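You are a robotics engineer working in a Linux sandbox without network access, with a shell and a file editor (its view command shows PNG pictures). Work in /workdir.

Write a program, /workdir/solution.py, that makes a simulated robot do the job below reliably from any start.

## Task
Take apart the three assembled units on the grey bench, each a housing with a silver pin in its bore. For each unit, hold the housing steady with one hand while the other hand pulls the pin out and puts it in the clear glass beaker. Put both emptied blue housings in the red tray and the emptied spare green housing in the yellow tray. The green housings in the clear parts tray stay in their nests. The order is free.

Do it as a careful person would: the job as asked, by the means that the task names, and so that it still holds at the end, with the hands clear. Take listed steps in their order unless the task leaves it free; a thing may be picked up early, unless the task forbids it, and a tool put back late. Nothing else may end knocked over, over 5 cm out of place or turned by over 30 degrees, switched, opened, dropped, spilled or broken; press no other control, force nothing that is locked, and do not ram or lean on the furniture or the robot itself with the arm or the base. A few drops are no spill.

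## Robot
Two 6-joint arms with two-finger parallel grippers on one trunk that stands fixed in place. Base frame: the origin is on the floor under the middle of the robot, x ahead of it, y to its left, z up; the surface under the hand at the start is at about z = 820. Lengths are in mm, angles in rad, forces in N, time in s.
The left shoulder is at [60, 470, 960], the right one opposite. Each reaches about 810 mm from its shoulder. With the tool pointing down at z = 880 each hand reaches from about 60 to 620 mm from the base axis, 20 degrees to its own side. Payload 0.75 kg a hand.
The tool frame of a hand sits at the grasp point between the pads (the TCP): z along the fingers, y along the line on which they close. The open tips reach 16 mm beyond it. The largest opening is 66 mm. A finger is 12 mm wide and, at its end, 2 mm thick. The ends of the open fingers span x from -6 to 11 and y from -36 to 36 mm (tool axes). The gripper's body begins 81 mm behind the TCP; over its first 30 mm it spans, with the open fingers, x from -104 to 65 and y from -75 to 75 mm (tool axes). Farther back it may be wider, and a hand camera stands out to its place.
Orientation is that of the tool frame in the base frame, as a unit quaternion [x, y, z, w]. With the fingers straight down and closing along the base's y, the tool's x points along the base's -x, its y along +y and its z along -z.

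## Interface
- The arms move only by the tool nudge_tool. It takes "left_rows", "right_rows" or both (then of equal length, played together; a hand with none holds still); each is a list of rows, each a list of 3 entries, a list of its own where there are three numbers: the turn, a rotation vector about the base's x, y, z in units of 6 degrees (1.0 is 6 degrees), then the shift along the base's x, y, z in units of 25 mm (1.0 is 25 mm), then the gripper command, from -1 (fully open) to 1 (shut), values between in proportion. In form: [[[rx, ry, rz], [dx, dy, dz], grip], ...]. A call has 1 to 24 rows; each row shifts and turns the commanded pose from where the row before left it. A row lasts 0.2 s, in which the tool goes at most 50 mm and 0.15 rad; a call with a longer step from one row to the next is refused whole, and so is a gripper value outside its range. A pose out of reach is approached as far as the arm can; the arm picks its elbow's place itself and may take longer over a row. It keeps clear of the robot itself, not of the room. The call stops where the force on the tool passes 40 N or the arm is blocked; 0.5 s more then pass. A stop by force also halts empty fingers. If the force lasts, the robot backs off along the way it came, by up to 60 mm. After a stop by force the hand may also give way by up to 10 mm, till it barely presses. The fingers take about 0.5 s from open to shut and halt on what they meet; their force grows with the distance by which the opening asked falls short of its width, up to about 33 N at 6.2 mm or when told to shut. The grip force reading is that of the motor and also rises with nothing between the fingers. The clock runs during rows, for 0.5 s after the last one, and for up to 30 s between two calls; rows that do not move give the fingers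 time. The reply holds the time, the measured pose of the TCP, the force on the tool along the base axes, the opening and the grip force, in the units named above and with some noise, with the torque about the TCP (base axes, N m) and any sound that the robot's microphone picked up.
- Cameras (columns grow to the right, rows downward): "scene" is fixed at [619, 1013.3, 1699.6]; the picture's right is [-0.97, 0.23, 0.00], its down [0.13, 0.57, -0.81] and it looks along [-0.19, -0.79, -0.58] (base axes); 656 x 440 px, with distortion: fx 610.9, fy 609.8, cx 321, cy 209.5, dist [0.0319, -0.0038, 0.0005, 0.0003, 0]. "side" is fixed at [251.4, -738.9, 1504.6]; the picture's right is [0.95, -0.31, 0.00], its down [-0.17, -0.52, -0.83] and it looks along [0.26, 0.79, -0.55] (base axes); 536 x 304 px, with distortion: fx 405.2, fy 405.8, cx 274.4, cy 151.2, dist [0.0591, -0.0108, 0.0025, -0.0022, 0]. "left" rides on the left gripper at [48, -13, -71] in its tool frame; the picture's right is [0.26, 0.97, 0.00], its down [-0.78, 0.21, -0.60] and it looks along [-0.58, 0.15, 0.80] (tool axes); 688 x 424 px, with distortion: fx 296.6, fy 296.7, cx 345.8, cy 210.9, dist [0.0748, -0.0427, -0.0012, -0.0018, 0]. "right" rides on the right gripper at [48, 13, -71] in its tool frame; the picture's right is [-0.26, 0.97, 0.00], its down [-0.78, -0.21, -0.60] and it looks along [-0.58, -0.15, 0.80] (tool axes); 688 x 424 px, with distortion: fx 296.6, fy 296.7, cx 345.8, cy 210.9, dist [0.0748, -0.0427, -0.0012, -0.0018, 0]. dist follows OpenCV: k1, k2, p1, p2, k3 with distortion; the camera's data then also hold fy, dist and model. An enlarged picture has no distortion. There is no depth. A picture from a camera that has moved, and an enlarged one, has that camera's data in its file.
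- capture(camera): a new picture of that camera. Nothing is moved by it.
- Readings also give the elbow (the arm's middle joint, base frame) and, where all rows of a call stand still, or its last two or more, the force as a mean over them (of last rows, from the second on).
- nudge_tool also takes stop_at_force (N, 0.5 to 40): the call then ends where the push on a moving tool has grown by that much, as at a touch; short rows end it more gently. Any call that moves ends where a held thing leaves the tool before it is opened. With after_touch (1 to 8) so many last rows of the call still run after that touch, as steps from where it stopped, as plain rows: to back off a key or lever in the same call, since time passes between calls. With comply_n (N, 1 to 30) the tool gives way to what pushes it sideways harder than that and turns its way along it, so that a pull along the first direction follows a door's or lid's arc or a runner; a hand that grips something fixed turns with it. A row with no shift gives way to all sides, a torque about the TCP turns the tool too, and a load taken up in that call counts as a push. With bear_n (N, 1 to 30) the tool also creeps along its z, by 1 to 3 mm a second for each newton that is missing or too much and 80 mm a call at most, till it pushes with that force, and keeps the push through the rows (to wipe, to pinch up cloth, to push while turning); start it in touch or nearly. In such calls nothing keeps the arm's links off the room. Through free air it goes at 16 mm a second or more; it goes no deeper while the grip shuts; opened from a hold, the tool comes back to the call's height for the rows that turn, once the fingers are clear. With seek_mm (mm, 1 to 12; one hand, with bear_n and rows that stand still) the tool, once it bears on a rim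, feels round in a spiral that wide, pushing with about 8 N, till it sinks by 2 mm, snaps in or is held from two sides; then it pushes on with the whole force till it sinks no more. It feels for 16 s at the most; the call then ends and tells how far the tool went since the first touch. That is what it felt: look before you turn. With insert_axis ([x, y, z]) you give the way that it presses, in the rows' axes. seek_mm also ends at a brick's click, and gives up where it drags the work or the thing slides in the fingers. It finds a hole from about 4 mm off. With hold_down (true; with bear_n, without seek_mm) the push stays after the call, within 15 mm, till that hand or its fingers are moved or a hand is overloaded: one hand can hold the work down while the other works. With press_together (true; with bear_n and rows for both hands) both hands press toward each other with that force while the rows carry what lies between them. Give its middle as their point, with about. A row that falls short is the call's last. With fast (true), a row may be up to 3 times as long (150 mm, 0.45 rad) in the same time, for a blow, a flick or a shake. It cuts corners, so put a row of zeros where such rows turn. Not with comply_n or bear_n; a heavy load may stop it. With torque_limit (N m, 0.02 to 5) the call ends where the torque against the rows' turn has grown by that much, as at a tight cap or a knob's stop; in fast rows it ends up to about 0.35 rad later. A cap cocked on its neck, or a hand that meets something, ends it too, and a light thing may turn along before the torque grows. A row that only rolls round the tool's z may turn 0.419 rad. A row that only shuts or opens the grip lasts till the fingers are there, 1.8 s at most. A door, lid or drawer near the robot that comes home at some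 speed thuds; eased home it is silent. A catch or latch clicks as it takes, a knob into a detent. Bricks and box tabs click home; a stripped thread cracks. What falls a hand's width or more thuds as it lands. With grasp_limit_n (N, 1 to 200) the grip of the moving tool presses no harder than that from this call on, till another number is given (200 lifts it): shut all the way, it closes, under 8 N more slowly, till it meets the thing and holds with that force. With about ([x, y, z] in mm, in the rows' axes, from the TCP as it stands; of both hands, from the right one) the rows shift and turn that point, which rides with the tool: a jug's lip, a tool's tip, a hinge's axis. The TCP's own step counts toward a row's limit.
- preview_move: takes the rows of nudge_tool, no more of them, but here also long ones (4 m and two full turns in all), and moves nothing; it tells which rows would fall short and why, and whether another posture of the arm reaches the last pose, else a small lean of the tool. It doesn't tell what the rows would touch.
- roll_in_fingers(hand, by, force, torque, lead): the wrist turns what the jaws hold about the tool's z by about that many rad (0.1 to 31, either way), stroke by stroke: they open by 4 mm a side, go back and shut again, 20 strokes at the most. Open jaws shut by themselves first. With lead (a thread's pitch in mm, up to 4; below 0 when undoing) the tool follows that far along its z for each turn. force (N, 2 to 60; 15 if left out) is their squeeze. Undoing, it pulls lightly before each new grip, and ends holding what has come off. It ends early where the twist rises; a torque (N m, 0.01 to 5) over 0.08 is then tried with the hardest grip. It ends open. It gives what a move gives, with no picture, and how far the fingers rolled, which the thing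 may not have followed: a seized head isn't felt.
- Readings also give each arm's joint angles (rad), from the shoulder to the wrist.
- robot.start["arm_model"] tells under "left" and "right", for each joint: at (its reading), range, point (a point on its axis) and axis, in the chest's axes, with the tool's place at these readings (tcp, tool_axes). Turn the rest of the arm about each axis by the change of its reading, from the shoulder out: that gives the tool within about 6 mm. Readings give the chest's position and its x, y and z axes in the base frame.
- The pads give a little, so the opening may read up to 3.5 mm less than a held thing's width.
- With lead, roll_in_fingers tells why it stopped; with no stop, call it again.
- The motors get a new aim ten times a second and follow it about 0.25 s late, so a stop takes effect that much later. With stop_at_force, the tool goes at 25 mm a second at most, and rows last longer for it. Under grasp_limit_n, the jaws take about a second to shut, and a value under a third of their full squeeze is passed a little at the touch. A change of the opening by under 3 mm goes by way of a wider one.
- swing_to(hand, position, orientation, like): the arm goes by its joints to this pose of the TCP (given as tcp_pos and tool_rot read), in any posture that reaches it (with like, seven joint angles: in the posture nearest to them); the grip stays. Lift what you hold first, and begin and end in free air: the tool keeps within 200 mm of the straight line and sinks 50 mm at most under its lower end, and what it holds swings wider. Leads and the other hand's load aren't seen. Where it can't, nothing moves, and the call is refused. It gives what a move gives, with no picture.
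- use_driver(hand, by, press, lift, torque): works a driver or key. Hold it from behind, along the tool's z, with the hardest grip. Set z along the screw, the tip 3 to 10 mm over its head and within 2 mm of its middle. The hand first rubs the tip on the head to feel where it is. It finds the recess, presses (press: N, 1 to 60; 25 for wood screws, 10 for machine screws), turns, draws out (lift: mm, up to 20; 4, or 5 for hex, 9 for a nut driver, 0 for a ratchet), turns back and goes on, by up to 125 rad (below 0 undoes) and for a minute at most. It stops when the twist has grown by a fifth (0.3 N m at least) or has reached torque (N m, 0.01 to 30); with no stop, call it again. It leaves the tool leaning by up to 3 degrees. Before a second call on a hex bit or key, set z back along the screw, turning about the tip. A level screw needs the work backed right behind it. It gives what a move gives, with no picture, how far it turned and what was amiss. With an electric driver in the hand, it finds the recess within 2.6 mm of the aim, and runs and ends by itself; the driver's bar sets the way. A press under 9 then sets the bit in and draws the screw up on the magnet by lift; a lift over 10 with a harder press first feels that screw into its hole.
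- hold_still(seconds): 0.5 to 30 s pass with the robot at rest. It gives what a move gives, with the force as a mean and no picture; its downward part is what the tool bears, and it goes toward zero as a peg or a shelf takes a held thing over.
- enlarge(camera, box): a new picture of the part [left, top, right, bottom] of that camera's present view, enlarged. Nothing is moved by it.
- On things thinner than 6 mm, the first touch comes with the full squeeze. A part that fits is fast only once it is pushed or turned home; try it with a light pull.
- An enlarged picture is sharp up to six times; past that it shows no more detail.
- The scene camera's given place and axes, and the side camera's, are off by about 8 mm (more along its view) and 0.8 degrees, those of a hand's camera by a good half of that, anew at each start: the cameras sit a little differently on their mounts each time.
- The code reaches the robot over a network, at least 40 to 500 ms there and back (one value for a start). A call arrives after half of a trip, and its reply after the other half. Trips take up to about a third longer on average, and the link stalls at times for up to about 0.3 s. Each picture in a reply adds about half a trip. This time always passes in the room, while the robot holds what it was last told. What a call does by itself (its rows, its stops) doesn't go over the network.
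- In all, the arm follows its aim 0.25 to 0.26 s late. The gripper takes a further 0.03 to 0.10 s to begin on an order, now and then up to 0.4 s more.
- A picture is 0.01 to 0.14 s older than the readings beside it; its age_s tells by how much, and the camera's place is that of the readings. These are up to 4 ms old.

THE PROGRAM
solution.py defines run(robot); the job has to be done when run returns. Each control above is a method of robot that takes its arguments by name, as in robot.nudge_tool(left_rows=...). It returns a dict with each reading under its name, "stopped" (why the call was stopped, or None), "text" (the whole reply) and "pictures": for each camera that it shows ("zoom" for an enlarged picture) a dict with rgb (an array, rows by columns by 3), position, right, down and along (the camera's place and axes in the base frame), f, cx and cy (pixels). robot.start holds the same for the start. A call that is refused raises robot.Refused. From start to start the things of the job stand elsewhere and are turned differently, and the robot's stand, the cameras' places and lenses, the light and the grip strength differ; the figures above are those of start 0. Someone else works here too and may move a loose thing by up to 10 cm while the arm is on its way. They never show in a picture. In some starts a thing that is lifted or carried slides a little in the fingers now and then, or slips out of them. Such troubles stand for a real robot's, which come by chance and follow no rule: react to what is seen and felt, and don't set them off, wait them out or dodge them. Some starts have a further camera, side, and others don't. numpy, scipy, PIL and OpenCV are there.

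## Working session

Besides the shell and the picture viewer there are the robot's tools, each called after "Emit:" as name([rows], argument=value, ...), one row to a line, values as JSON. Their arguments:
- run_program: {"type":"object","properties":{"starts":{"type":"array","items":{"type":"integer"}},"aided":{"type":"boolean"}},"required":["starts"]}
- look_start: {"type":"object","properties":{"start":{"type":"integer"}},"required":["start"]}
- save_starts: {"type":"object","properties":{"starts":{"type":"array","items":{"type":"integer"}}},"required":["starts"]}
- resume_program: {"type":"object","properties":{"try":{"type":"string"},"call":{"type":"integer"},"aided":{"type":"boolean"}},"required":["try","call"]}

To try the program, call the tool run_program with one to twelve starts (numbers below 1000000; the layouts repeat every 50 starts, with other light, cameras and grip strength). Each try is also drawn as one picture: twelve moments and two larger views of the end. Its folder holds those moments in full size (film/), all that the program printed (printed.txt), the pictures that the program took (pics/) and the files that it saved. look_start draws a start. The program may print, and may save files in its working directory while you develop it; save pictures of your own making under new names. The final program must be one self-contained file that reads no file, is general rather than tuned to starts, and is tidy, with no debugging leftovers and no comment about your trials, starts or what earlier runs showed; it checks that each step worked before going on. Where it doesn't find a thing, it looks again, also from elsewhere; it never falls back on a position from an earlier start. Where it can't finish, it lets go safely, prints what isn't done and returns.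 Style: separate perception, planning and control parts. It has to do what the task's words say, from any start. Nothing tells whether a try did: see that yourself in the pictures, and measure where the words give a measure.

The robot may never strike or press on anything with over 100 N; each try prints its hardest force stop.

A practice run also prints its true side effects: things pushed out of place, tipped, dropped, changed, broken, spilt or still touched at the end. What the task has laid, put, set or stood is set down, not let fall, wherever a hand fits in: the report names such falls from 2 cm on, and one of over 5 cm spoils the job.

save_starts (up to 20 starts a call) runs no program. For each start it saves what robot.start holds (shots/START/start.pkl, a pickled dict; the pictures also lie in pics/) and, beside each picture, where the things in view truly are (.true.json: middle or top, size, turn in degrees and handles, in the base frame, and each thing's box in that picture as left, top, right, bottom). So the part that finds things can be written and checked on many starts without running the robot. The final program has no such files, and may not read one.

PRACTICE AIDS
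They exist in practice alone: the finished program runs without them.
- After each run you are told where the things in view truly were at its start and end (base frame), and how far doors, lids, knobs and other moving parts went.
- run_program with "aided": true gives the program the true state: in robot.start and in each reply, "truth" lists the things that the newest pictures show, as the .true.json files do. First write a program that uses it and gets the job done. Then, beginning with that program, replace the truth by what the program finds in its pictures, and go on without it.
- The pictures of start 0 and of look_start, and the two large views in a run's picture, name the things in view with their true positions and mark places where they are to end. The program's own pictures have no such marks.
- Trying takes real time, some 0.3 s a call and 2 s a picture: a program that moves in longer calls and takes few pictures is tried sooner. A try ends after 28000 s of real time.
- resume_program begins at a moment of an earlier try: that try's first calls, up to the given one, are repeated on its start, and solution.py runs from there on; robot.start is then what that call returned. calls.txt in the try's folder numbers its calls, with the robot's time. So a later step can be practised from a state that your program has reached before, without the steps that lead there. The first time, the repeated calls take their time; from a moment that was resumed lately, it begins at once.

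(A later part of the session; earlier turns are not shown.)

```bash
cd /workdir; cat src/f_drive.py; cat src/z_dev.py
```

```text
# ======================================================================================
# Control: single motions
# ======================================================================================

ROW_SHIFT, ROW_TURN, ROWS_PER_CALL = 25.0, 6.0, 24  # a row's units, and the most rows in a call
LONGEST_SHIFT, LONGEST_TURN = 45.0, 7.5
STRETCHED = 35.0  # with the elbow bent less than this, friction alone can read as a stopping force
MOST_TRIM = 0.5  # of a joint's aim; it bounds the push of a hand that is blocked
SAG_PER_LEVER = np.array([0, 2.3, 1.0, 5.8, 3.3, 0])
PLAY, PLAY_PER_LEVER = np.array([0.19, 0.59, 0.31, 0.21, 0.28, 0.28]), np.array([0, 1.06, 0.56, 0, 0, 0])


def give(arm, posture):
    """How far weight takes each joint past its aim, and the play that friction leaves it either way."""
    levers = arm.linkage.levers(posture)
    return SAG_PER_LEVER * levers, PLAY + PLAY_PER_LEVER * np.abs(levers)


def resting_aim(arm):
    """The commanded pose that just bears the arm's weight where it is."""
    return arm.linkage.tool(arm.posture - give(arm, arm.posture)[0])


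def grips(arm, width):
    """Whether the fingers rest on something this wide; their pads give a little."""
    return width - 4.5 < arm.opening < width + 3


class Driver:
    """Moves the arms and takes pictures, and keeps the world up to date with both."""

    def __init__(self, robot, world):
        self.robot, self.world = robot, world
        self.read(robot.start)
        self.grip, self.shut, self.aim, self.trim, self.trail, self.stated_mount = {}, {}, {}, {}, {}, {}
        for name, arm in world.arms.items():
            self.grip[arm], self.shut[arm] = -1.0, False
            self.aim[arm] = resting_aim(arm)  # the commanded pose
            self.trim[arm] = np.zeros(6)  # what the joints have lately needed beyond their give
            self.trail[arm] = []  # the poses by which the hand came in among the things
            camera = View(robot.start["pictures"][name], arm).stated
            arm.mount = self.stated_mount[arm] = arm.pose.inverse() @ camera

    def read(self, reply):
        for name, arm in self.world.arms.items():
            tool = Pose(np.array(reply[name + "_tcp_pos"], float),
                        Rotation.from_quat(reply[name + "_tool_rot"]).as_matrix())
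            self.world.arm_moved(arm, arm.linkage.posture(tool))
            arm.opening = reply[name + "_grip_width"]
        return reply

    def send(self, arm, aims, restarts=2):
        """Take the arm's aim through these poses, and make sure that the hand keeps its load."""
        steps = []
        for start, end in zip([self.aim[arm]] + aims, aims):
            change = start.change_to(end)
            parts = int(max(length(change[:3]) / LONGEST_TURN, length(change[3:]) / LONGEST_SHIFT)) + 1
            steps += [change / parts] * parts
        for first in range(0, len(steps), ROWS_PER_CALL):
            batch = steps[first:first + ROWS_PER_CALL]
            rows = [[(step[:3] / ROW_TURN).tolist(), (step[3:] / ROW_SHIFT).tolist(), self.grip[arm]]
                    for step in batch]
            try:
                reply = self.read(self.robot.nudge_tool(**{arm.name + "_rows": rows}))
            except self.robot.Refused as refusal:
                raise Setback(f"the {arm.name} arm refused a move: {refusal}") from refusal
            self.aim[arm] = functools.reduce(Pose.varied, batch, self.aim[arm])
            stopped = reply["stopped"] or ""
            if stopped:
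                self.aim[arm], self.trim[arm] = resting_aim(arm), np.zeros(6)
            if arm.load and ("left the tool" in stopped or not grips(arm, arm.load.width)):
                self.world.unload(arm)
                raise Setback(f"the {arm.name} hand lost its load")
            if "force" in stopped and restarts and arm.posture[2] < STRETCHED:
                reached = np.argmin([length(aim.p - self.aim[arm].p) for aim in aims])
                self.send(arm, aims[reached:], restarts - 1)
                return
            if stopped:
                raise Setback(f"the {arm.name} arm was {stopped}")

    def play(self, arm, postures):
        """Pass through postures, taking up each joint's play where it changes direction."""
        previous, (sag, play) = arm.posture, give(arm, arm.posture)
        lead = np.clip(arm.linkage.posture(self.aim[arm]) + sag - self.trim[arm] - previous, -play, play)
        self.trim[arm] *= np.exp(-np.abs(postures[-1] - previous).max() / 40)
        aims = []
        for posture in postures:
            sag, play = give(arm, posture)
            lead = np.clip(lead + 15 * (posture - previous), -play, play)
            aims.append(arm.linkage.tool(posture - sag + self.trim[arm] + lead))
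            previous = posture
        self.send(arm, aims)

    def fly(self, arm, postures):
        """Move through free air, where any miss shows that the aim is not quite where it is reckoned."""
        self.play(arm, postures)
        miss = arm.linkage.tool(postures[-1]).change_to(arm.linkage.tool(arm.posture))
        self.aim[arm] = self.aim[arm].varied(miss * (0.3 if length(miss[3:]) < 6 else 0.8))

    def go(self, arm, pose, within=None, step=12.0, tries=5):
        """Move the tool along a straight line, then close the gap that friction has left.

        Returns what remains of the gap at the fingertips.
        """
        for _ in range(1 + tries if within else 1):
            postures = straight(arm, [arm.pose, pose], step)
            if not all(allowed(posture, spare=0) for posture in postures):
                raise Setback(f"the {arm.name} arm cannot follow its path")
            self.play(arm, postures)
            self.trim[arm] = np.clip(self.trim[arm] + (postures[-1] - arm.posture) / 2, -MOST_TRIM, MOST_TRIM)
            miss = length(arm.pose.place(TIPS) - pose.place(TIPS))
            if within and miss < within and length(turn_between(arm.pose.R, pose.R)) < within:
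                break
        return miss

    def advance(self, arm, pose, within, step=8.0):
        """Go in among the things, and remember the way back."""
        self.trail[arm].append(arm.pose)
        if self.go(arm, pose, within, step) > within + 4:
            raise Setback(f"the {arm.name} hand did not get to its place")

    def sink(self, arm, pose):
        """Go down a little, and give way if the hand is held back; friction seldom does that twice."""
        for _ in range(2):
            self.go(arm, pose, within=2.5, step=7.0, tries=1)
            if arm.pose.place(TIPS)[2] < pose.place(TIPS)[2] + 3.5:
                return True
            self.relax(arm, 0.7)
        return False

    def lower(self, arm, pose):
        """Go down in short stages, so as not to press on what is in the way; False if something is."""
        start = arm.pose
        self.trail[arm].append(start)
        change = start.change_to(pose)
        shares = np.linspace(0, 1, int(length(change[3:]) / 7) + 2)[1:]
        return all(self.sink(arm, start.varied(share * change)) for share in shares)

    def retreat(self, arm):
        while self.trail[arm]:
            self.go(arm, self.trail[arm].pop(), within=6.0, step=10.0, tries=3)

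    def relax(self, arm, share=1.0):
        """Give up a share of the push on what the hand touches."""
        self.trim[arm] *= 1 - share
        self.send(arm, [self.aim[arm].varied(share * self.aim[arm].change_to(resting_aim(arm)))])

    def touch_down(self, arm, depth):
        """Rest the hand lightly on what is less than this depth below."""
        goal = arm.pose.shifted(-depth * UP)
        for share in (0.7, 0.4, 0.2):
            self.go(arm, goal, step=4.0)
            touch = arm.pose.place(TIPS)[2]
            self.relax(arm, share)
            if arm.pose.place(TIPS)[2] < min(touch + 1, goal.place(TIPS)[2] + 0.8 * depth):
                return

    def aim_opening(self, arm, opening, shut=False):
        """Set the opening that the fingers take during the next move."""
        self.grip[arm], self.shut[arm] = 1 - 2 * opening / FULL_OPENING, shut

    def set_opening(self, arm, opening, shut=False):
        """Open or shut the fingers; return the width at which they came to rest."""
        self.aim_opening(arm, opening, shut)
        self.send(arm, [self.aim[arm]])
        return arm.opening

    def picture(self, name):
        """A new view from a hand's camera or a fixed one."""
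        picture = self.robot.capture(camera=name)["pictures"][name]
        if name not in SIDES:
            return View(picture, self.world.cameras[name])
        arm = self.world.arms[name]
        view = View(picture, arm)
        view.posture = arm.linkage.posture(view.stated @ self.stated_mount[arm].inverse())
        self.world.arm_moved(arm, view.posture)
        arm.hide_fingers(view)
        return view

    def close_up(self, name, point, reach):
        """An enlarged view from a fixed camera of what lies within reach of a point."""
        camera = self.world.cameras[name]
        size = camera.overview.size
        half = size / size[1] * min(reach * camera.overview.scale_at(point), size[1] / 2)
        middle = np.clip(camera.overview.pixels(point), half, size - half)
        corners = [int(value) for value in np.r_[middle - half, middle + half]]
        return View(self.robot.enlarge(camera=name, box=corners)["pictures"]["zoom"], camera)

    def look(self, name):
        view = self.picture(name)
        self.world.observe(view)
        return view




# ---------------- development only ----------------
import pickle, time, traceback
np.set_printoptions(precision=1, suppress=True, linewidth=220)
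KIND = {'bearing housing': 'blue', 'spare bearing housing': 'green', 'reject tray': 'red', 'hold tray': 'yellow', 'lab beaker': 'beaker'}
LOG = []
LINES = []
def say(*a):
    LINES.append(f'[{len(LOG)}] ' + ' '.join(str(x) for x in a))
    if VERBOSE: print(LINES[-1], flush=True)
VERBOSE = False
NOSIDE = None
class Tap:
    def __init__(s, robot):
        NOSIDE = globals()['NOSIDE']
        if NOSIDE is None: NOSIDE = int(robot.start['left_tcp_pos'][0] * 10) % 2
        s.r = robot; s.start = dict(robot.start, pictures={k: p for k, p in robot.start['pictures'].items() if not (NOSIDE and k == 'side')}); s.Refused = robot.Refused
    def __getattr__(s, name):
        def call(**kw):
            try: r = getattr(s.r, name)(**kw)
            except s.Refused as e:
                LOG.append((name, kw, str(e))); say('REFUSED', e); raise
            e = dict(r); e['pictures'] = {k: dict(p, rgb=cv2.imencode('.png', np.asarray(p['rgb'], np.uint8))[1]) for k, p in r.get('pictures', {}).items()} if name in ('capture', 'enlarge') else {}
            LOG.append((name, kw, e))
            if r.get('stopped'): say('STOP', r['stopped'])
            elif any(w in r.get('text', '') for w in ('sound', 'thud', 'click', 'heard')): say('SOUND', [l for l in r['text'].split('\n') if any(w in l for w in ('sound', 'thud', 'click', 'heard'))])
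            return r
        return call
def truth_now():
    for name, kw, e in LOG[::-1]:
        if isinstance(e, dict) and e.get('truth'): return e['truth']
    return []
def vs_truth(thing):
    c = [t for t in truth_now() if KIND.get(t['name']) == thing.kind]
    if not c: return ''
    t = min(c, key=lambda t: length(np.array(t['centre'][:2]) - thing.pose.p[:2]))
    d = thing.pose.p[:2] - t['centre'][:2] - (thing.kind == 'beaker') * 2 * along(t['yaw'])[:2]
    return f"d{d} y{wrap(thing.pose.yaw - t['yaw'], 180):.0f}" if thing.kind != 'beaker' else f'd{d}'
def wrapm(cls, name, after=None, before=None):
    f = getattr(cls, name)
    def g(*a, **k):
        if before: before(*a, **k)
        r = f(*a, **k)
        if after: after(r, *a, **k)
        return r
    setattr(cls, name, g)
def camname(view): return getattr(view.camera, 'name', 'fixed')
SNAP = {}
def snap(w, v, *a):
    SNAP[v.index] = dict(things=[(t.kind, t.base.p, t.base.R, t.errors.copy(), t.with_pin, t.carried, w.estimator.slots[t]) for t in w.things], row=w.row, pins=[[(p.colour, p.lie.copy(), p.located) for p in L] for L in (w.dropped, w.strays)],
        loads={n: (a.load.colour, a.load.grip.p, a.load.grip.R, w.things.index(a.load.housing) if a.load.housing else None) for n, a in w.arms.items() if a.load},
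        arms={n: (a.errors.copy(), a.mount.p, a.mount.R, a.posture.copy(), a.opening) for n, a in w.arms.items()},
        cams={n: c.errors.copy() for n, c in w.cameras.items()}, cov=w.estimator.covariance.astype(np.float64).copy())
wrapm(View, '__init__', after=lambda r, v, *a, **k: setattr(v, 'index', len(LOG)))
wrapm(World, 'observe', before=snap, after=lambda r, w, v: say('  see', camname(v), f'#{v.index}', ' | '.join(f'{t.kind}{"" if t.measured_in is v else "?"} {t.pose.p} {vs_truth(t)}' for t in w.things if t.seen_in is v)))
wrapm(World, 'find_beaker', after=lambda r, w, v: say('  beaker', [(t.pose.p, vs_truth(t)) for t in w.all_of('beaker')]))
wrapm(World, 'put', before=lambda w, t, p, s: say('  put', t.kind, t.pose.p, '->', p.p, round(p.yaw)))
_fit_mount = fit_mount
def fit_mount(views, nominal):
    m, share = _fit_mount(views, nominal); say('  mount', nominal.change_to(m), round(share, 2)); return m, share
def _setback(s, msg):
    Exception.__init__(s, msg); say('SETBACK', msg)
Setback.__init__ = _setback
for _n in [n for n, f in vars(Job).items() if callable(f) and not n.startswith('_') and n not in ('travel', 'park', 'reach_for', 'confirm', 'arrive', 'watch', 'check_load', 'shut_on', 'next_step', 'let_go', 'look_round', 'clear_hands', 'plan_drop', 'look_into_beaker', 'close_ups', 'open_steps', 'release', 'lift', 'undone', 'work', 'search_round', 'look_closer')]:
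    wrapm(Job, _n, before=lambda j, *a, _n=_n, **k: say(_n.upper(), *[getattr(x, 'name', None) or getattr(x, 'kind', None) or getattr(getattr(x, 'arm', None), 'name', '') for x in a], f'cpu {time.process_time():.0f}'))
wrapm(Driver, 'set_opening', after=lambda r, d, arm, o, **k: say('  opening', arm.name, o, '->', r))
GO = [0]
wrapm(Driver, 'go', before=lambda *a, **k: GO.__setitem__(0, len(LOG)), after=lambda r, d, arm, pose, within=None, *a, **k: within and within < 4 and say('  go', arm.name, f'x{len(LOG) - GO[0]} {r:.1f}', arm.pose.place(TIPS) - pose.place(TIPS)))
def true_pins():
    T = truth_now(); B = [t for t in T if t['name'] == 'lab beaker']
    return [((np.subtract(t['centre'], B[0]['centre'][:2] + [820]) - 2 * along(B[0]['yaw'])).round().astype(int).tolist(), t['tilt']) for t in T if 'pin' in t['name']] if B else None
wrapm(World, 'follow_dropped', after=lambda r, w, v: w.dropped and say('  pins', [(p.colour[0], p.lie[:3].round().astype(int).tolist(), int(np.degrees(np.arccos(min(1, abs(p.lie[5])))))) for p in w.dropped], len(v), [round(e, 2) for e in EV[-5:]], EV.clear() or '', 'true', [p for p in true_pins() or [] if length(p[0][:2]) < 40]))
wrapm(Driver, 'touch_down', before=lambda d, arm, depth: say('  touch from', arm.pose.place(TIPS)), after=lambda r, d, arm, depth: say('  touch to', arm.pose.place(TIPS), 'F', LOG[-2][2][arm.name + '_wrist_force'], LOG[-1][2][arm.name + '_wrist_force']))
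EV = []
_best_lie = best_lie
def best_lie(*a):
    r = _best_lie(*a); EV.append(float(r[1])); return r
wrapm(World, 'fit_stray', after=lambda r, w, pin, views, middle, *a: say('  stray', middle, round(r[0], 2), r[1][:3], (r[1][3:] * 10), [(t['centre'], t['tilt'], t['yaw']) for t in truth_now() if 'pin' in t['name'] and length(r[1][:3] - t['centre']) < 60] if r[0] > .3 else '', camname(views[0])))
wrapm(Driver, 'lower', after=lambda r, d, arm, pose: say('  lower', r, 'foot', round((arm.pose @ arm.load.grip).p[2] - BENCH)))
def last_pins():
    out = {}
    for name, kw, e in LOG[::-1]:
        T = isinstance(e, dict) and e.get('truth') or []; B = [t for t in T if t['name'] == 'lab beaker']
        for kind, count in (('aluminium pin', 2), ('short aluminium pin', 1)):
            P = [t for t in T if t['name'] == kind]
            if B and len(P) == count and kind not in out: out[kind] = [f"r{length(np.subtract(t['centre'], B[0]['centre'])[:2]):.0f} z{t['centre'][2] - 820:.0f} t{t['tilt']}" for t in P]
    return sum(out.values(), [])
SAB = dict(pin=0, housing=0); FUSE = 2
_send = Driver.send
RNG = np.random.default_rng(int(time.time() * 1000) % 100000)
def send(d, arm, aims, restarts=2):
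    load = arm.load
    kind = load and ('housing' if load.housing else 'pin')
    if load and SAB[kind] > 0:
        if not hasattr(load, 'fuse'): load.fuse = RNG.integers(0, FUSE if kind == 'pin' else 5) if load.colour + kind != getattr(d, 'last_sab', '') else -1; d.last_sab = ''
        load.fuse -= 1
        if load.fuse == -1 and len(aims) > 0:
            SAB[kind] -= 1; d.last_sab = load.colour + kind
            cut = int(RNG.integers(len(aims) // 2, len(aims))) + 1
            _send(d, arm, aims[:cut]); say('SABOTAGE', kind, (arm.pose @ load.grip).p)
            d.robot.nudge_tool(**{arm.name + '_rows': [[[0, 0, 0], [0, 0, 0], 1 - 2 * (load.width + 6) / 66]]})
            aims = [d.aim[arm]] * 3
    return _send(d, arm, aims, restarts)
Driver.send = send
TILES = False
wrapm(Job, 'finish', after=lambda r, j: TILES and [j.close_ups(m, SEARCH_REACH + 30) for m in SEARCH_PLACES])
_run = run
def run(robot):
    try: _run(Tap(robot))
    except Exception: say('CRASH', traceback.format_exc()); print('CRASH')
    finally:
        if not VERBOSE:
            print('PINS', last_pins(), 'side' in Tap(robot).start['pictures'])
            print([l[:80] for l in LINES if 'SOUND' in l or ('STOP' in l and 'left the tool' not in l) or 'SABO' in l])
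            start = Tap(robot).start
            pickle.dump((start, LOG, SNAP), open('log.pkl', 'wb')); open('trace.txt', 'w').write('\n'.join(LINES) + '\n')
```

```bash
cd /workdir; grep -n "AT_WALL\|BEAKER_BORE\|PIN_RADIUS *[,=]\|BEAKER_FLOOR" src/a_head.py src/b_perc.py src/c_glass.py src/d_world.py | head -30; cat dev/drops.py; ls runs | tail -30
```

```text
src/a_head.py:31:BORE_RADIUS, PIN_RADIUS = 13.8, 12.5
src/a_head.py:36:BEAKER_RIM, BEAKER_BORE, BEAKER_SPOUT = 34.6, 31.5, 40.0  # radii
src/a_head.py:37:BEAKER_HEIGHT, BEAKER_FLOOR = 94.0, 3.5
src/a_head.py:38:AT_WALL = 18.5  # how far from the beaker's axis a pin stands when it touches the wall
src/a_head.py:161:PIN_SOLID = {colour: cylinder(PIN_RADIUS, 0, PIN_LENGTH[colour]) for colour in TRAY_FOR}
src/c_glass.py:178:    return (np.hypot(edges[..., 0], edges[..., 1]) - 0.6 * above).max(1) - BEAKER_BORE
src/c_glass.py:201:    lies[:, 2] -= np.where(lowest < 12, lowest - BEAKER_FLOOR, 0)
src/c_glass.py:202:    return np.vstack([lies_on_grid(21, 1.5, BEAKER_FLOOR + size / 2, UP),
src/c_glass.py:212:        height = lowest_levels(lies, size) - BEAKER_FLOOR
src/c_glass.py:230:    return np.maximum(across - PIN_RADIUS, np.abs(lengthwise) - size / 2).min(1)
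src/c_glass.py:261:    lying = np.vstack([lies_on_grid(reach, 3.0, PIN_RADIUS, along(heading)) for heading in range(0, 180, 12)])
src/d_world.py:274:        if length(offset) < AT_WALL + 6:
src/d_world.py:275:            offset *= AT_WALL / max(AT_WALL, length(offset))
src/d_world.py:276:            self.dropped.append(Pin(load.colour, np.r_[offset, BEAKER_FLOOR + half, UP]))
import pickle,glob,sys,numpy as np
np.set_printoptions(precision=0,suppress=True,linewidth=200)
for d in sorted(sum([glob.glob(f'/workdir/runs/{r}*') for r in sys.argv[1:]],[])):
    try: start,log,snap=pickle.load(open(d+'/log.pkl','rb'))
    except Exception: continue
    import re
    for l in open(d+'/trace.txt'):
        m=re.match(r'\[(\d+)\]   opening (\w+) 29.5',l)
        if not m: continue
        i=int(m[1]); A=log[i-2][2].get('truth'); Z=log[min(i+2,len(log)-1)][2].get('truth')
        if not A: continue
        def rel(T):
            B=[t for t in T if t['name']=='lab beaker']
            if not B: return None,[]
            B=np.array(B[0]['centre'])+2*np.array([np.cos(np.radians(B[0]['yaw'])),np.sin(np.radians(B[0]['yaw'])),0]); 
            return B,[(np.array(t['centre'])-[B[0],B[1],820],t['tilt'],t['name'][0]) for t in T if 'pin' in t['name'] and np.hypot(*(np.array(t['centre'])-B)[:2])<36]
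        B,P=rel(A); B2,Q=rel(Z)
        if B is None or B2 is None: continue
        f=lambda P:' '.join(f"{n}(r{np.hypot(*p[:2]):.0f} b{np.degrees(np.arctan2(p[1],p[0])):.0f} z{p[2]:.0f} t{t})" for p,t,n in P)
        q=log[i-2][2][m[2]+'_tool_rot']; from scipy.spatial.transform import Rotation as R; z=R.from_quat(q).as_matrix()[:,2]
        print(d[-11:],i,m[2][0],f'h{np.degrees(np.arctan2(z[1],z[0])):.0f}',f(P),'=>',f(Q),(B2-B)[:2],'bt',[t['tilt'] for t in A if t['name']=='lab beaker'][0])
030_start317
030_start325
030_start330
030_start331
030_start332
030_start333
030_start337
030_start338
030_start339
030_start385
031_start400
031_start402
031_start413
031_start416
031_start422
031_start425
031_start432
031_start433
031_start434
031_start436
032_start500
032_start502
032_start513
032_start516
032_start525
032_start530
032_start532
032_start534
032_start535
032_start536
```

```bash
cd /workdir; cat src/a_head.py
```

```text
"""Take apart three pin-and-housing units with two arms.

One hand holds a housing by its flange while the other draws the pin and stands it in the
beaker; the emptied housing then goes to the tray for its colour. Lengths are in mm and angles
in degrees. The world frame is the robot's base frame with the bench top at z = BENCH.
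"""
import collections
import contextlib
import functools
import itertools
from dataclasses import dataclass

import cv2
import numpy as np
from scipy import ndimage
from scipy.spatial import ConvexHull, cKDTree
from scipy.spatial.transform import Rotation

# ======================================================================================
# Dimensions and geometry
# ======================================================================================

BENCH = 820.0
UP = np.array([0.0, 0.0, 1.0])
WORK_AREA = ((220.0, 810.0), (-400.0, 400.0))
TWO_HANDED_REACH = 640.0  # no unit stands farther ahead than this

FLANGE_LENGTH, FLANGE_WIDTH, FLANGE_HEIGHT = 58.0, 48.0, 4.7
BOSS_RADIUS = {"blue": 18.1, "green": 20.0}
BOSS_HEIGHT = {"blue": 23.0, "green": 20.0}
BORE_RADIUS, PIN_RADIUS = 13.8, 12.5
PIN_LENGTH = {"blue": 57.0, "green": 48.0}
TRAY_WIDTH, TRAY_LENGTH, TRAY_HEIGHT, TRAY_FLOOR, TRAY_TAPER = 125.0, 190.0, 35.0, 3.0, 5.5
TRAY_FOR = {"blue": "red", "green": "yellow"}
HOW_MANY = {"red": 1, "yellow": 1, "blue": 2, "green": 1}
BEAKER_RIM, BEAKER_BORE, BEAKER_SPOUT = 34.6, 31.5, 40.0  # radii
BEAKER_HEIGHT, BEAKER_FLOOR = 94.0, 3.5
AT_WALL = 18.5  # how far from the beaker's axis a pin stands when it touches the wall

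SIDES = {"left": 1, "right": -1}
UPPER_ARM, FOREARM, WRIST_TO_TOOL = 305.9, 300.0, 200.0
FULL_OPENING = 66.0
TIPS = np.array([3.7, 0.0, 16.4])  # midway between the fingers' ends, in the tool frame
PADS = np.array([3.7, 0.0, 11.0])  # where round things are gripped


class Setback(Exception):
    """A step did not work, or cannot be done as things stand."""


def turn(vector):
    """The rotation matrix of a rotation vector."""
    return cv2.Rodrigues(np.radians(np.asarray(vector, float)))[0]


def turn_between(start, end):
    """The rotation vector, in world axes, that takes one orientation to another."""
    return Rotation.from_matrix(end @ start.T).as_rotvec(degrees=True)


def wrap(angle, period=360.0):
    return (angle + period / 2) % period - period / 2


def bearing(vector):
    return float(np.degrees(np.arctan2(vector[1], vector[0])))


def along(heading):
    return np.array([np.cos(np.radians(heading)), np.sin(np.radians(heading)), 0.0])


def length(vector):
    return float(np.linalg.norm(vector))


def unit_vectors(vectors):
    return vectors / np.maximum(np.linalg.norm(vectors, axis=-1, keepdims=True), 1e-9)


@dataclass(frozen=True, eq=False)
class Pose:
    """A rigid placement: origin p, axes in the columns of R."""
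    p: np.ndarray
    R: np.ndarray

    def place(self, points):
        return np.asarray(points) @ self.R.T + self.p

    def local(self, points):
        return (np.asarray(points) - self.p) @ self.R

    def __matmul__(self, other):
        return Pose(self.place(other.p), self.R @ other.R)

    def inverse(self):
        return Pose(-self.p @ self.R, self.R.T)

    def shifted(self, by):
        return Pose(self.p + by, self.R)

    def turned(self, by, pivot):
        rotation = turn(by)
        return Pose(pivot + rotation @ (self.p - pivot), rotation @ self.R)

    def varied(self, change):
        """Turned about its origin by change[:3] and shifted by change[3:]."""
        return Pose(self.p + change[3:], turn(change[:3]) @ self.R)

    def change_to(self, other):
        return np.r_[turn_between(self.R, other.R), other.p - self.p]

    @property
    def yaw(self):
        return bearing(self.R[:, 0])


def standing(x, y, yaw=0.0, z=BENCH):
    return Pose(np.array([x, y, z], float), turn([0, 0, yaw]))


def circle(radius, z=0.0, count=28):
    angles = np.arange(count) * 2 * np.pi / count
    return np.c_[radius * np.cos(angles), radius * np.sin(angles), np.full(count, z)]


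def cylinder(radius, low, high):
    return np.vstack([circle(radius * 1.003, low), circle(radius * 1.003, high)])


def rounded_rectangle(size_x, size_y, radius, z):
    corners = []
    for quarter, (sx, sy) in enumerate(((1, 1), (-1, 1), (-1, -1), (1, -1))):
        angles = np.linspace(0, np.pi / 2, 5) + quarter * np.pi / 2
        corners.append(np.c_[sx * (size_x / 2 - radius) + radius * np.cos(angles),
                             sy * (size_y / 2 - radius) + radius * np.sin(angles), np.full(5, z)])
    return np.vstack(corners)


def rectangle_gap(points, size_x, size_y, radius):
    over = np.abs(points[..., :2]) - [size_x / 2 - radius, size_y / 2 - radius]
    return np.hypot(*np.maximum(over, 0).T) + np.minimum(over.max(-1), 0) - radius


def box(xs, ys, zs):
    return np.array(list(itertools.product(xs, ys, zs)), float)


def solid_parts(colour):
    """The convex parts of the housing or tray of this colour, in its own frame."""
    if colour in TRAY_FOR:
        flange = [rounded_rectangle(FLANGE_LENGTH, FLANGE_WIDTH, 8, z) for z in (0, FLANGE_HEIGHT)]
        return [np.vstack(flange), cylinder(BOSS_RADIUS[colour], FLANGE_HEIGHT, BOSS_HEIGHT[colour])]
    foot = rounded_rectangle(TRAY_WIDTH - 2 * TRAY_TAPER, TRAY_LENGTH - 2 * TRAY_TAPER, 14, 0)
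    rim = [rounded_rectangle(TRAY_WIDTH, TRAY_LENGTH, 12, z) for z in (TRAY_HEIGHT - 1, TRAY_HEIGHT)]
    rings = [np.linspace(ring, np.roll(ring, 1, 0), 4)[:3].reshape(-1, 3) for ring in [foot] + rim]
    return [np.vstack(rings)]


SOLIDS = {colour: solid_parts(colour) for colour in HOW_MANY}
PIN_SOLID = {colour: cylinder(PIN_RADIUS, 0, PIN_LENGTH[colour]) for colour in TRAY_FOR}


def finger_parts(sign):
    """The convex parts of a shut finger in the tool frame: its blade and its root."""
    end, middle = (TIPS[2], (-1.3, 8.7), (0, 1.7)), (-30, (-18, 19), (4, 24))
    root, foot = (-48, (-26, 30), (6, 26)), (-72, (-17, 23), (6, 26))
    return [np.vstack([box(xs, sign * np.array(ys), [z]) for z, xs, ys in sections])
            for sections in ((end, middle), (middle, root, foot))]


def body_parts(side):
    """The convex parts of a hand behind its fingers, with its cameras, in the tool frame."""
    camera = ((-36, -113), (-36, -132), (-68, -135), (-106, -121), (-106, -114), (-96, -93), (-55, -110))
    return [box((-17, 23), (-75, 75), (-70, -96)),
            np.vstack([box((-22, 26), (-75, 75), (-93, -98)), box((-30, 36), (-30, 30), (-93, -98))]),
            box((-38, 16), (-20, 20), (-82, -135)),
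            box((-22, 22), (-28, 28), (-130, -215)),
            box((20, 65), np.array([-11, 11]) - 15 * side, (-67, -89)),
            np.vstack([box([x], (-22, 22), [z]) for x, z in camera])]


class Linkage:
    """An arm's kinematics. A posture is (waist, shoulder, elbow, forearm roll, pitch, tool roll),
    all zero with the arm straight up."""

    def __init__(self, shoulder):
        self.shoulder = np.asarray(shoulder, float)

    def forearm(self, posture):
        """The frame at the elbow whose z runs to the wrist."""
        waist = turn([0, 0, posture[0]])
        elbow = self.shoulder + waist @ turn([0, posture[1], 0])[:, 2] * UPPER_ARM
        return Pose(elbow, waist @ turn([0, posture[1] + posture[2], 0]))

    def tool(self, posture):
        forearm = self.forearm(posture)
        axes = forearm.R @ turn([0, 0, posture[3]]) @ turn([0, posture[4], 0]) @ turn([0, 0, posture[5]])
        return Pose(forearm.place(FOREARM * UP) + axes[:, 2] * WRIST_TO_TOOL, axes)

    def posture(self, tool):
        """The posture with the elbow up and a positive pitch; a straight arm if out of reach."""
        wrist = tool.p - tool.R[:, 2] * WRIST_TO_TOOL - self.shoulder
        cosine = (wrist @ wrist - UPPER_ARM ** 2 - FOREARM ** 2) / (2 * UPPER_ARM * FOREARM)
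        elbow = np.arccos(np.clip(cosine, -1, 1))
        shoulder = (np.arctan2(np.hypot(*wrist[:2]), wrist[2])
                    - np.arctan2(FOREARM * np.sin(elbow), UPPER_ARM + FOREARM * np.cos(elbow)))
        arm = [bearing(wrist), np.degrees(shoulder), np.degrees(elbow)]
        rest = self.forearm(arm).R.T @ tool.R
        pitch = np.degrees(np.arccos(np.clip(rest[2, 2], -1, 1)))
        return np.array(arm + [bearing(rest[:, 2]), pitch, bearing(rest[2] * [-1, 1, 1])])

    def levers(self, posture):
        """The lever (m) by which the arm's weight, in units of the hand's, turns each joint."""
        forearm, tool = self.forearm(posture), self.tool(posture)
        elbow, wrist, hand = (point - self.shoulder for point in
                              (forearm.p, forearm.place(FOREARM * UP), tool.place(-100 * UP)))
        axes = [forearm.R[:, 1], forearm.R[:, 1], forearm.R[:, 2], forearm.R @ along(posture[3] + 90)]
        spans = [hand + 0.1 * wrist + 0.35 * elbow, hand + 0.1 * wrist - 1.1 * elbow] + [hand - wrist] * 2
        return np.r_[0, (axes * np.cross(UP, spans)).sum(1) / 1000, 0]


def slopes(function, x):
    """A function's value and Jacobian."""
    value = function(x)
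    return value, np.array([function(x + 1e-3 * step) - value for step in np.eye(len(x))]).T / 1e-3


def robust_weights(misfit, scale):
    """Neighbouring points of an outline are not independent, so they count as 30 at most."""
    return min(1, 30 / len(misfit)) / max(1, scale / 4) ** 2 / (1 + (misfit / scale) ** 2)


def solve(residuals, spread, scales, start=None, rounds=5):
    """Robust least squares with a zero-mean Gaussian prior; residuals are in units of their noise."""
    prior = 1 / np.asarray(spread, float) ** 2
    x = np.zeros(len(prior)) if start is None else np.array(start, float)
    for scale in scales:
        for _ in range(rounds):
            misfit, jacobian = slopes(residuals, x)
            weighted = jacobian.T * robust_weights(misfit, scale)
            step = np.linalg.solve(np.diag(prior) + weighted @ jacobian, -prior * x - weighted @ misfit)
            x += step
            if np.abs(step).max() < 0.02 * scale:
                break
    return x
```

```bash
cd /workdir; for d in runs/030_* runs/031_* runs/032_*; do echo -n "$(basename $d) "; grep PINS $d/printed.txt | tr -d "'" ; done; grep -c "meets another" runs/03[012]_*/trace.txt | grep -v ":0"
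```

```text
030_start304 PINS [r20 z32 t0, r17 z32 t0, r17 z28 t0] False
030_start313 PINS [r20 z32 t0, r8 z32 t0, r17 z85 t6] True
030_start317 PINS [r17 z32 t0, r17 z32 t0, r17 z28 t0] False
030_start325 PINS [r18 z68 t1, r2 z29 t61, r21 z64 t1] False
030_start330 PINS [r19 z68 t9, r2 z30 t122, r20 z65 t1] False
030_start331 PINS [r16 z32 t0, r18 z32 t0, r18 z28 t0] False
030_start332 PINS [r16 z32 t0, r19 z32 t0, r17 z81 t19] True
030_start333 PINS [r17 z68 t5, r2 z29 t60, r19 z64 t1] False
030_start337 PINS [r15 z32 t0, r19 z32 t0, r19 z28 t0] False
030_start338 PINS [r15 z32 t0, r20 z32 t0, r19 z28 t0] False
030_start339 PINS [r16 z32 t0, r19 z32 t0, r19 z28 t0] False
030_start385 PINS [r1 z30 t58, r18 z69 t22, r13 z77 t15] False
031_start400 PINS [r17 z32 t0, r18 z32 t0, r16 z80 t21] True
031_start402 PINS [r16 z32 t0, r17 z32 t0, r16 z81 t20] False
031_start413 PINS [r17 z32 t0, r18 z32 t0, r19 z28 t0] True
031_start416 PINS [r4 z32 t48, r20 z33 t1, r19 z67 t3] True
031_start422 PINS [r14 z32 t0, r19 z32 t0, r19 z28 t0] True
031_start425 PINS [r19 z55 t9, r21 z33 t1, r8 z28 t52] False
031_start432 PINS [r16 z32 t0, r13 z32 t0, r19 z28 t0] True
031_start433 PINS [r15 z32 t0, r19 z32 t0, r19 z28 t0] False
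031_start434 PINS [r17 z64 t8, r18 z68 t6, r1 z29 t60] True
031_start436 PINS [r2 z29 t59, r18 z68 t3, r21 z65 t1] True
032_start500 PINS [r12 z87 t16, r17 z32 t0, r16 z84 t21] True
032_start502 PINS [r16 z32 t0, r17 z32 t0, r18 z28 t0] False
032_start513 PINS [r5 z32 t48, r20 z33 t1, r18 z67 t7] True
032_start516 PINS [r15 z32 t0, r18 z32 t0, r17 z28 t0] False
032_start525 PINS [r19 z69 t3, r1 z29 t59, r20 z64 t9] True
032_start530 PINS [r17 z32 t0, r19 z32 t0, r16 z28 t0] True
032_start532 PINS [r16 z32 t0, r18 z32 t0, r18 z28 t0] True
032_start534 PINS [r18 z69 t1, r7 z34 t38, r13 z83 t29] False
032_start535 PINS [r19 z32 t0, r16 z32 t0, r18 z28 t0] True
032_start536 PINS [r18 z32 t0, r16 z32 t0, r18 z28 t0] True
runs/030_start313/trace.txt:1
runs/030_start325/trace.txt:1
runs/031_start400/trace.txt:2
runs/031_start436/trace.txt:1
runs/032_start500/trace.txt:1
runs/032_start534/trace.txt:4
```

```bash
cd /workdir; python dev/drops.py 032 031 | cut -c1-220
```

```text
31_start400 56 l h-55 a(r18 b-55 z73 t6) => a(r18 b-60 z32 t0) [1. 0.] bt 0
31_start400 130 l h-35 a(r18 b-60 z32 t0) a(r16 b27 z80 t7) => a(r13 b-72 z32 t0) a(r16 b67 z32 t0) [5. 7.] bt 0
31_start400 269 l h-45 a(r17 b-69 z33 t2) a(r16 b67 z32 t0) s(r12 b-161 z86 t7) => a(r19 b-61 z32 t0) a(r16 b68 z32 t0) s(r15 b171 z80 t21) [0. 0.] bt 0
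31_start402 56 l h-52 a(r15 b-55 z73 t7) => a(r16 b-49 z32 t0) [ 2. -4.] bt 0
31_start402 134 l h-48 a(r16 b-49 z32 t0) a(r14 b-150 z79 t7) => a(r16 b-39 z32 t0) a(r13 b177 z32 t0) [-6. -3.] bt 0
31_start402 207 l h-71 a(r16 b-39 z32 t0) a(r13 b177 z32 t0) s(r15 b40 z86 t7) => a(r18 b-49 z32 t0) a(r15 b-179 z32 t0) s(r15 b73 z81 t20) [4. 2.] bt 0
31_start413 53 l h-42 a(r16 b-116 z81 t7) => a(r11 b-123 z32 t0) [-6. -9.] bt 0
31_start413 136 l h-35 a(r12 b-125 z32 t0) a(r15 b86 z78 t7) => a(r18 b-113 z32 t0) a(r17 b87 z32 t0) [ 1. 12.] bt 0
31_start413 206 l h-49 a(r17 b-110 z32 t0) a(r18 b87 z32 t0) s(r15 b-9 z84 t7) => a(r18 b-109 z32 t0) a(r18 b90 z32 t0) s(r17 b-11 z28 t0) [2. 1.] bt 0
31_start416 57 l h-27 a(r15 b1 z77 t7) => a(r4 b161 z34 t38) [ 7. -0.] bt 0
31_start416 130 l h-24 a(r4 b175 z34 t38) a(r14 b64 z79 t8) => a(r7 b-136 z32 t48) a(r18 b52 z33 t0) [3. 4.] bt 0
31_start416 214 l h-52 a(r8 b-130 z32 t48) a(r18 b52 z33 t0) s(r16 b-64 z86 t6) => a(r6 b-129 z32 t48) a(r18 b52 z33 t1) s(r18 b-53 z67 t3) [0. 0.] bt 0
31_start422 65 l h-26 a(r16 b173 z77 t6) => a(r18 b180 z32 t0) [-1. -1.] bt 0
31_start422 165 l h-54 a(r18 b176 z32 t0) a(r14 b-65 z75 t10) => a(r16 b169 z32 t0) a(r17 b-66 z32 t0) [ 2. -4.] bt 0
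31_start422 247 l h-62 a(r16 b169 z32 t0) a(r18 b-63 z32 t0) s(r16 b27 z87 t7) => a(r16 b172 z32 t0) a(r18 b-67 z32 t0) s(r17 b36 z28 t0) [1. 1.] bt 0
31_start425 50 r h48 a(r15 b-170 z76 t6) => a(r17 b175 z32 t0) [-4.  0.] bt 0
31_start425 129 r h53 a(r17 b176 z32 t0) s(r16 b-72 z82 t7) => a(r18 b156 z33 t0) s(r11 b-63 z29 t49) [ 2. -5.] bt 0
31_start425 219 r h22 a(r15 b24 z76 t5) a(r18 b156 z32 t0) s(r11 b-63 z29 t49) => a(r19 b50 z55 t9) a(r19 b147 z33 t1) s(r10 b-73 z28 t52) [0. 0.] bt 0
31_start432 54 l h-65 a(r15 b-63 z69 t7) => a(r19 b-57 z32 t0) [-1. -1.] bt 0
31_start432 131 l h-72 a(r19 b-57 z32 t0) a(r15 b38 z77 t7) => a(r17 b-70 z32 t0) a(r13 b40 z32 t0) [8. 6.] bt 0
31_start432 205 r h26 a(r17 b-70 z32 t0) a(r13 b40 z32 t0) s(r15 b175 z83 t8) => a(r18 b-71 z32 t0) a(r13 b40 z32 t0) s(r18 b176 z28 t0) [0. 1.] bt 0
31_start433 53 r h40 a(r13 b57 z71 t7) => a(r18 b63 z32 t0) [-0.  1.] bt 0
31_start433 129 r h29 a(r15 b-175 z77 t7) a(r18 b63 z32 t0) => a(r17 b-179 z32 t0) a(r18 b56 z32 t0) [-5.  1.] bt 0
31_start433 220 r h10 a(r17 b-179 z32 t0) a(r18 b51 z32 t0) s(r16 b-56 z85 t8) => a(r17 b177 z32 t0) a(r17 b59 z32 t0) s(r18 b-52 z28 t0) [ 2. -3.] bt 0
31_start434 59 r h22 a(r16 b-125 z81 t7) => a(r1 b-80 z29 t59) [-7. -6.] bt 0
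31_start434 136 r h32 a(r15 b-66 z82 t7) a(r1 b-80 z29 t59) => a(r19 b-84 z68 t6) a(r1 b-146 z29 t60) [ 1. -1.] bt 0
31_start434 220 r h16 a(r19 b-84 z68 t6) s(r15 b142 z86 t6) => a(r20 b-75 z68 t1) s(r19 b179 z64 t8) [ 1. -3.] bt 0
31_start436 56 l h-38 a(r16 b-45 z73 t7) => a(r1 b90 z29 t59) [ 5. -5.] bt 0
31_start436 128 l h-52 a(r1 b42 z29 t59) a(r15 b-101 z79 t7) => a(r1 b42 z29 t59) a(r18 b-81 z68 t5) [-2. -2.] bt 0
31_start436 234 l h-44 a(r1 b90 z29 t59) a(r18 b-81 z68 t5) s(r16 b68 z84 t7) => a(r1 b90 z29 t59) a(r18 b-84 z68 t3) s(r20 b30 z65 t1) [2. 4.] bt 0
32_start500 53 l h-54 a(r16 b-60 z72 t7) => a(r5 b-90 z32 t0) [ 0. -4.] bt 0
32_start500 136 l h-45 a(r4 b-90 z32 t0) a(r15 b175 z92 t7) => a(r4 b-91 z32 t0) a(r19 b167 z89 t7) [0. 0.] bt 0
32_start500 250 l h-20 a(r18 b-33 z32 t0) a(r13 b151 z84 t26) s(r12 b-13 z97 t18) => a(r19 b-34 z32 t0) a(r14 b149 z84 t21) s(r13 b-12 z87 t16) [0. 0.] bt 0
32_start502 56 l h-63 a(r15 b-60 z75 t7) => a(r17 b-82 z32 t0) [  4. -10.] bt 0
32_start502 136 l h-16 a(r18 b-85 z32 t0) a(r16 b10 z78 t6) => a(r18 b-85 z32 t0) a(r19 b21 z32 t0) [2. 1.] bt 0
32_start502 213 l h-55 a(r18 b-85 z32 t0) a(r19 b21 z32 t0) s(r15 b154 z83 t7) => a(r17 b-82 z32 t0) a(r18 b18 z32 t0) s(r16 b163 z28 t0) [-3.  1.] bt 0
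32_start513 54 l h-41 a(r16 b174 z83 t7) => a(r6 b-81 z34 t35) [-13.   2.] bt 0
32_start513 137 l h-33 a(r7 b-90 z35 t35) a(r15 b58 z78 t7) => a(r6 b-119 z32 t48) a(r19 b71 z33 t1) [5. 6.] bt 0
32_start513 211 l h-54 a(r6 b-111 z32 t48) a(r19 b68 z33 t1) s(r17 b178 z85 t8) => a(r6 b-120 z32 t48) a(r19 b68 z33 t1) s(r20 b163 z67 t7) [-1. -1.] bt 0
32_start516 55 l h-43 a(r15 b179 z78 t8) => a(r18 b-171 z32 t0) [-2. -0.] bt 0
32_start516 135 l h-41 a(r18 b-175 z32 t0) a(r15 b-57 z76 t5) => a(r17 b-175 z32 t0) a(r18 b-70 z32 t0) [ 2. -3.] bt 0
32_start516 200 l h-48 a(r17 b-178 z32 t0) a(r17 b-69 z32 t0) s(r17 b53 z87 t7) => a(r17 b-175 z32 t0) a(r18 b-77 z32 t0) s(r15 b70 z28 t0) [4. 4.] bt 0
32_start525 55 r h48 a(r14 b-165 z78 t8) => a(r1 b-74 z30 t58) [-10.   0.] bt 0
32_start525 192 r h58 a(r1 b-77 z30 t58) s(r16 b59 z84 t8) => a(r2 b-117 z29 t59) s(r18 b93 z64 t9) [1. 0.] bt 0
32_start525 280 r h58 a(r15 b-133 z79 t7) a(r1 b-77 z29 t59) s(r18 b90 z64 t9) => a(r20 b-140 z69 t3) a(r1 b-77 z29 t59) s(r18 b93 z64 t9) [1. 0.] bt 0
32_start530 59 r h54 a(r14 b65 z69 t6) => a(r18 b66 z32 t0) [-1. -0.] bt 0
32_start530 137 l h-18 a(r15 b169 z80 t8) a(r17 b62 z32 t0) => a(r17 b173 z32 t0) a(r17 b59 z32 t0) [0. 1.] bt 0
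32_start530 223 r h60 a(r18 b174 z33 t0) a(r17 b62 z33 t0) s(r17 b-62 z83 t6) => a(r17 b177 z32 t0) a(r18 b66 z32 t0) s(r18 b-86 z28 t0) [ 5. -5.] bt 0
32_start532 52 l h-65 a(r16 b-57 z71 t7) => a(r17 b-54 z32 t0) [ 2. -2.] bt 0
32_start532 123 l h-50 a(r17 b-53 z32 t0) a(r15 b-166 z78 t7) => a(r17 b-34 z32 t0) a(r18 b-162 z32 t0) [-8. -3.] bt 0
32_start532 193 r h71 a(r18 b-36 z32 t0) a(r18 b-159 z32 t0) s(r15 b70 z82 t7) => a(r18 b-36 z32 t0) a(r18 b-162 z32 t0) s(r17 b72 z28 t0) [0. 0.] bt 0
32_start534 58 r h23 a(r15 b-122 z81 t7) => a(r4 b57 z34 t38) [ -4. -11.] bt 0
32_start534 156 r h9 a(r16 b-125 z81 t7) a(r3 b70 z34 t38) => a(r19 b-129 z69 t1) a(r5 b37 z34 t38) [-1. -1.] bt 0
32_start534 291 r h15 a(r19 b-129 z69 t1) a(r4 b35 z34 t38) s(r16 b86 z89 t8) => a(r20 b-123 z69 t1) a(r5 b28 z34 t38) s(r13 b137 z83 t29) [-1. -2.] bt 0
32_start535 61 l h-21 a(r14 b-0 z58 t6) => a(r17 b-7 z32 t0) [7. 2.] bt 0
32_start535 147 l h-49 a(r17 b-4 z32 t0) a(r15 b-117 z65 t9) => a(r18 b-1 z32 t0) a(r17 b-112 z32 t0) [-1. -1.] bt 0
32_start535 231 l h-20 a(r17 b-4 z32 t0) a(r19 b-114 z32 t0) s(r16 b122 z81 t6) => a(r17 b-4 z32 t0) a(r18 b-115 z32 t0) s(r18 b126 z28 t0) [0. 3.] bt 0
32_start536 58 l h-38 a(r13 b-58 z68 t7) => a(r18 b-59 z32 t0) [-1.  0.] bt 0
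32_start536 131 l h-27 a(r18 b-59 z32 t0) a(r16 b-164 z79 t7) => a(r18 b-57 z32 t0) a(r18 b-156 z32 t0) [-1. -1.] bt 0
32_start536 213 l h-10 a(r18 b-57 z32 t0) a(r18 b-156 z32 t0) s(r9 b83 z87 t5) => a(r17 b-55 z32 t0) a(r18 b-156 z32 t0) s(r17 b73 z28 t0) [-0.  0.] bt 0
```

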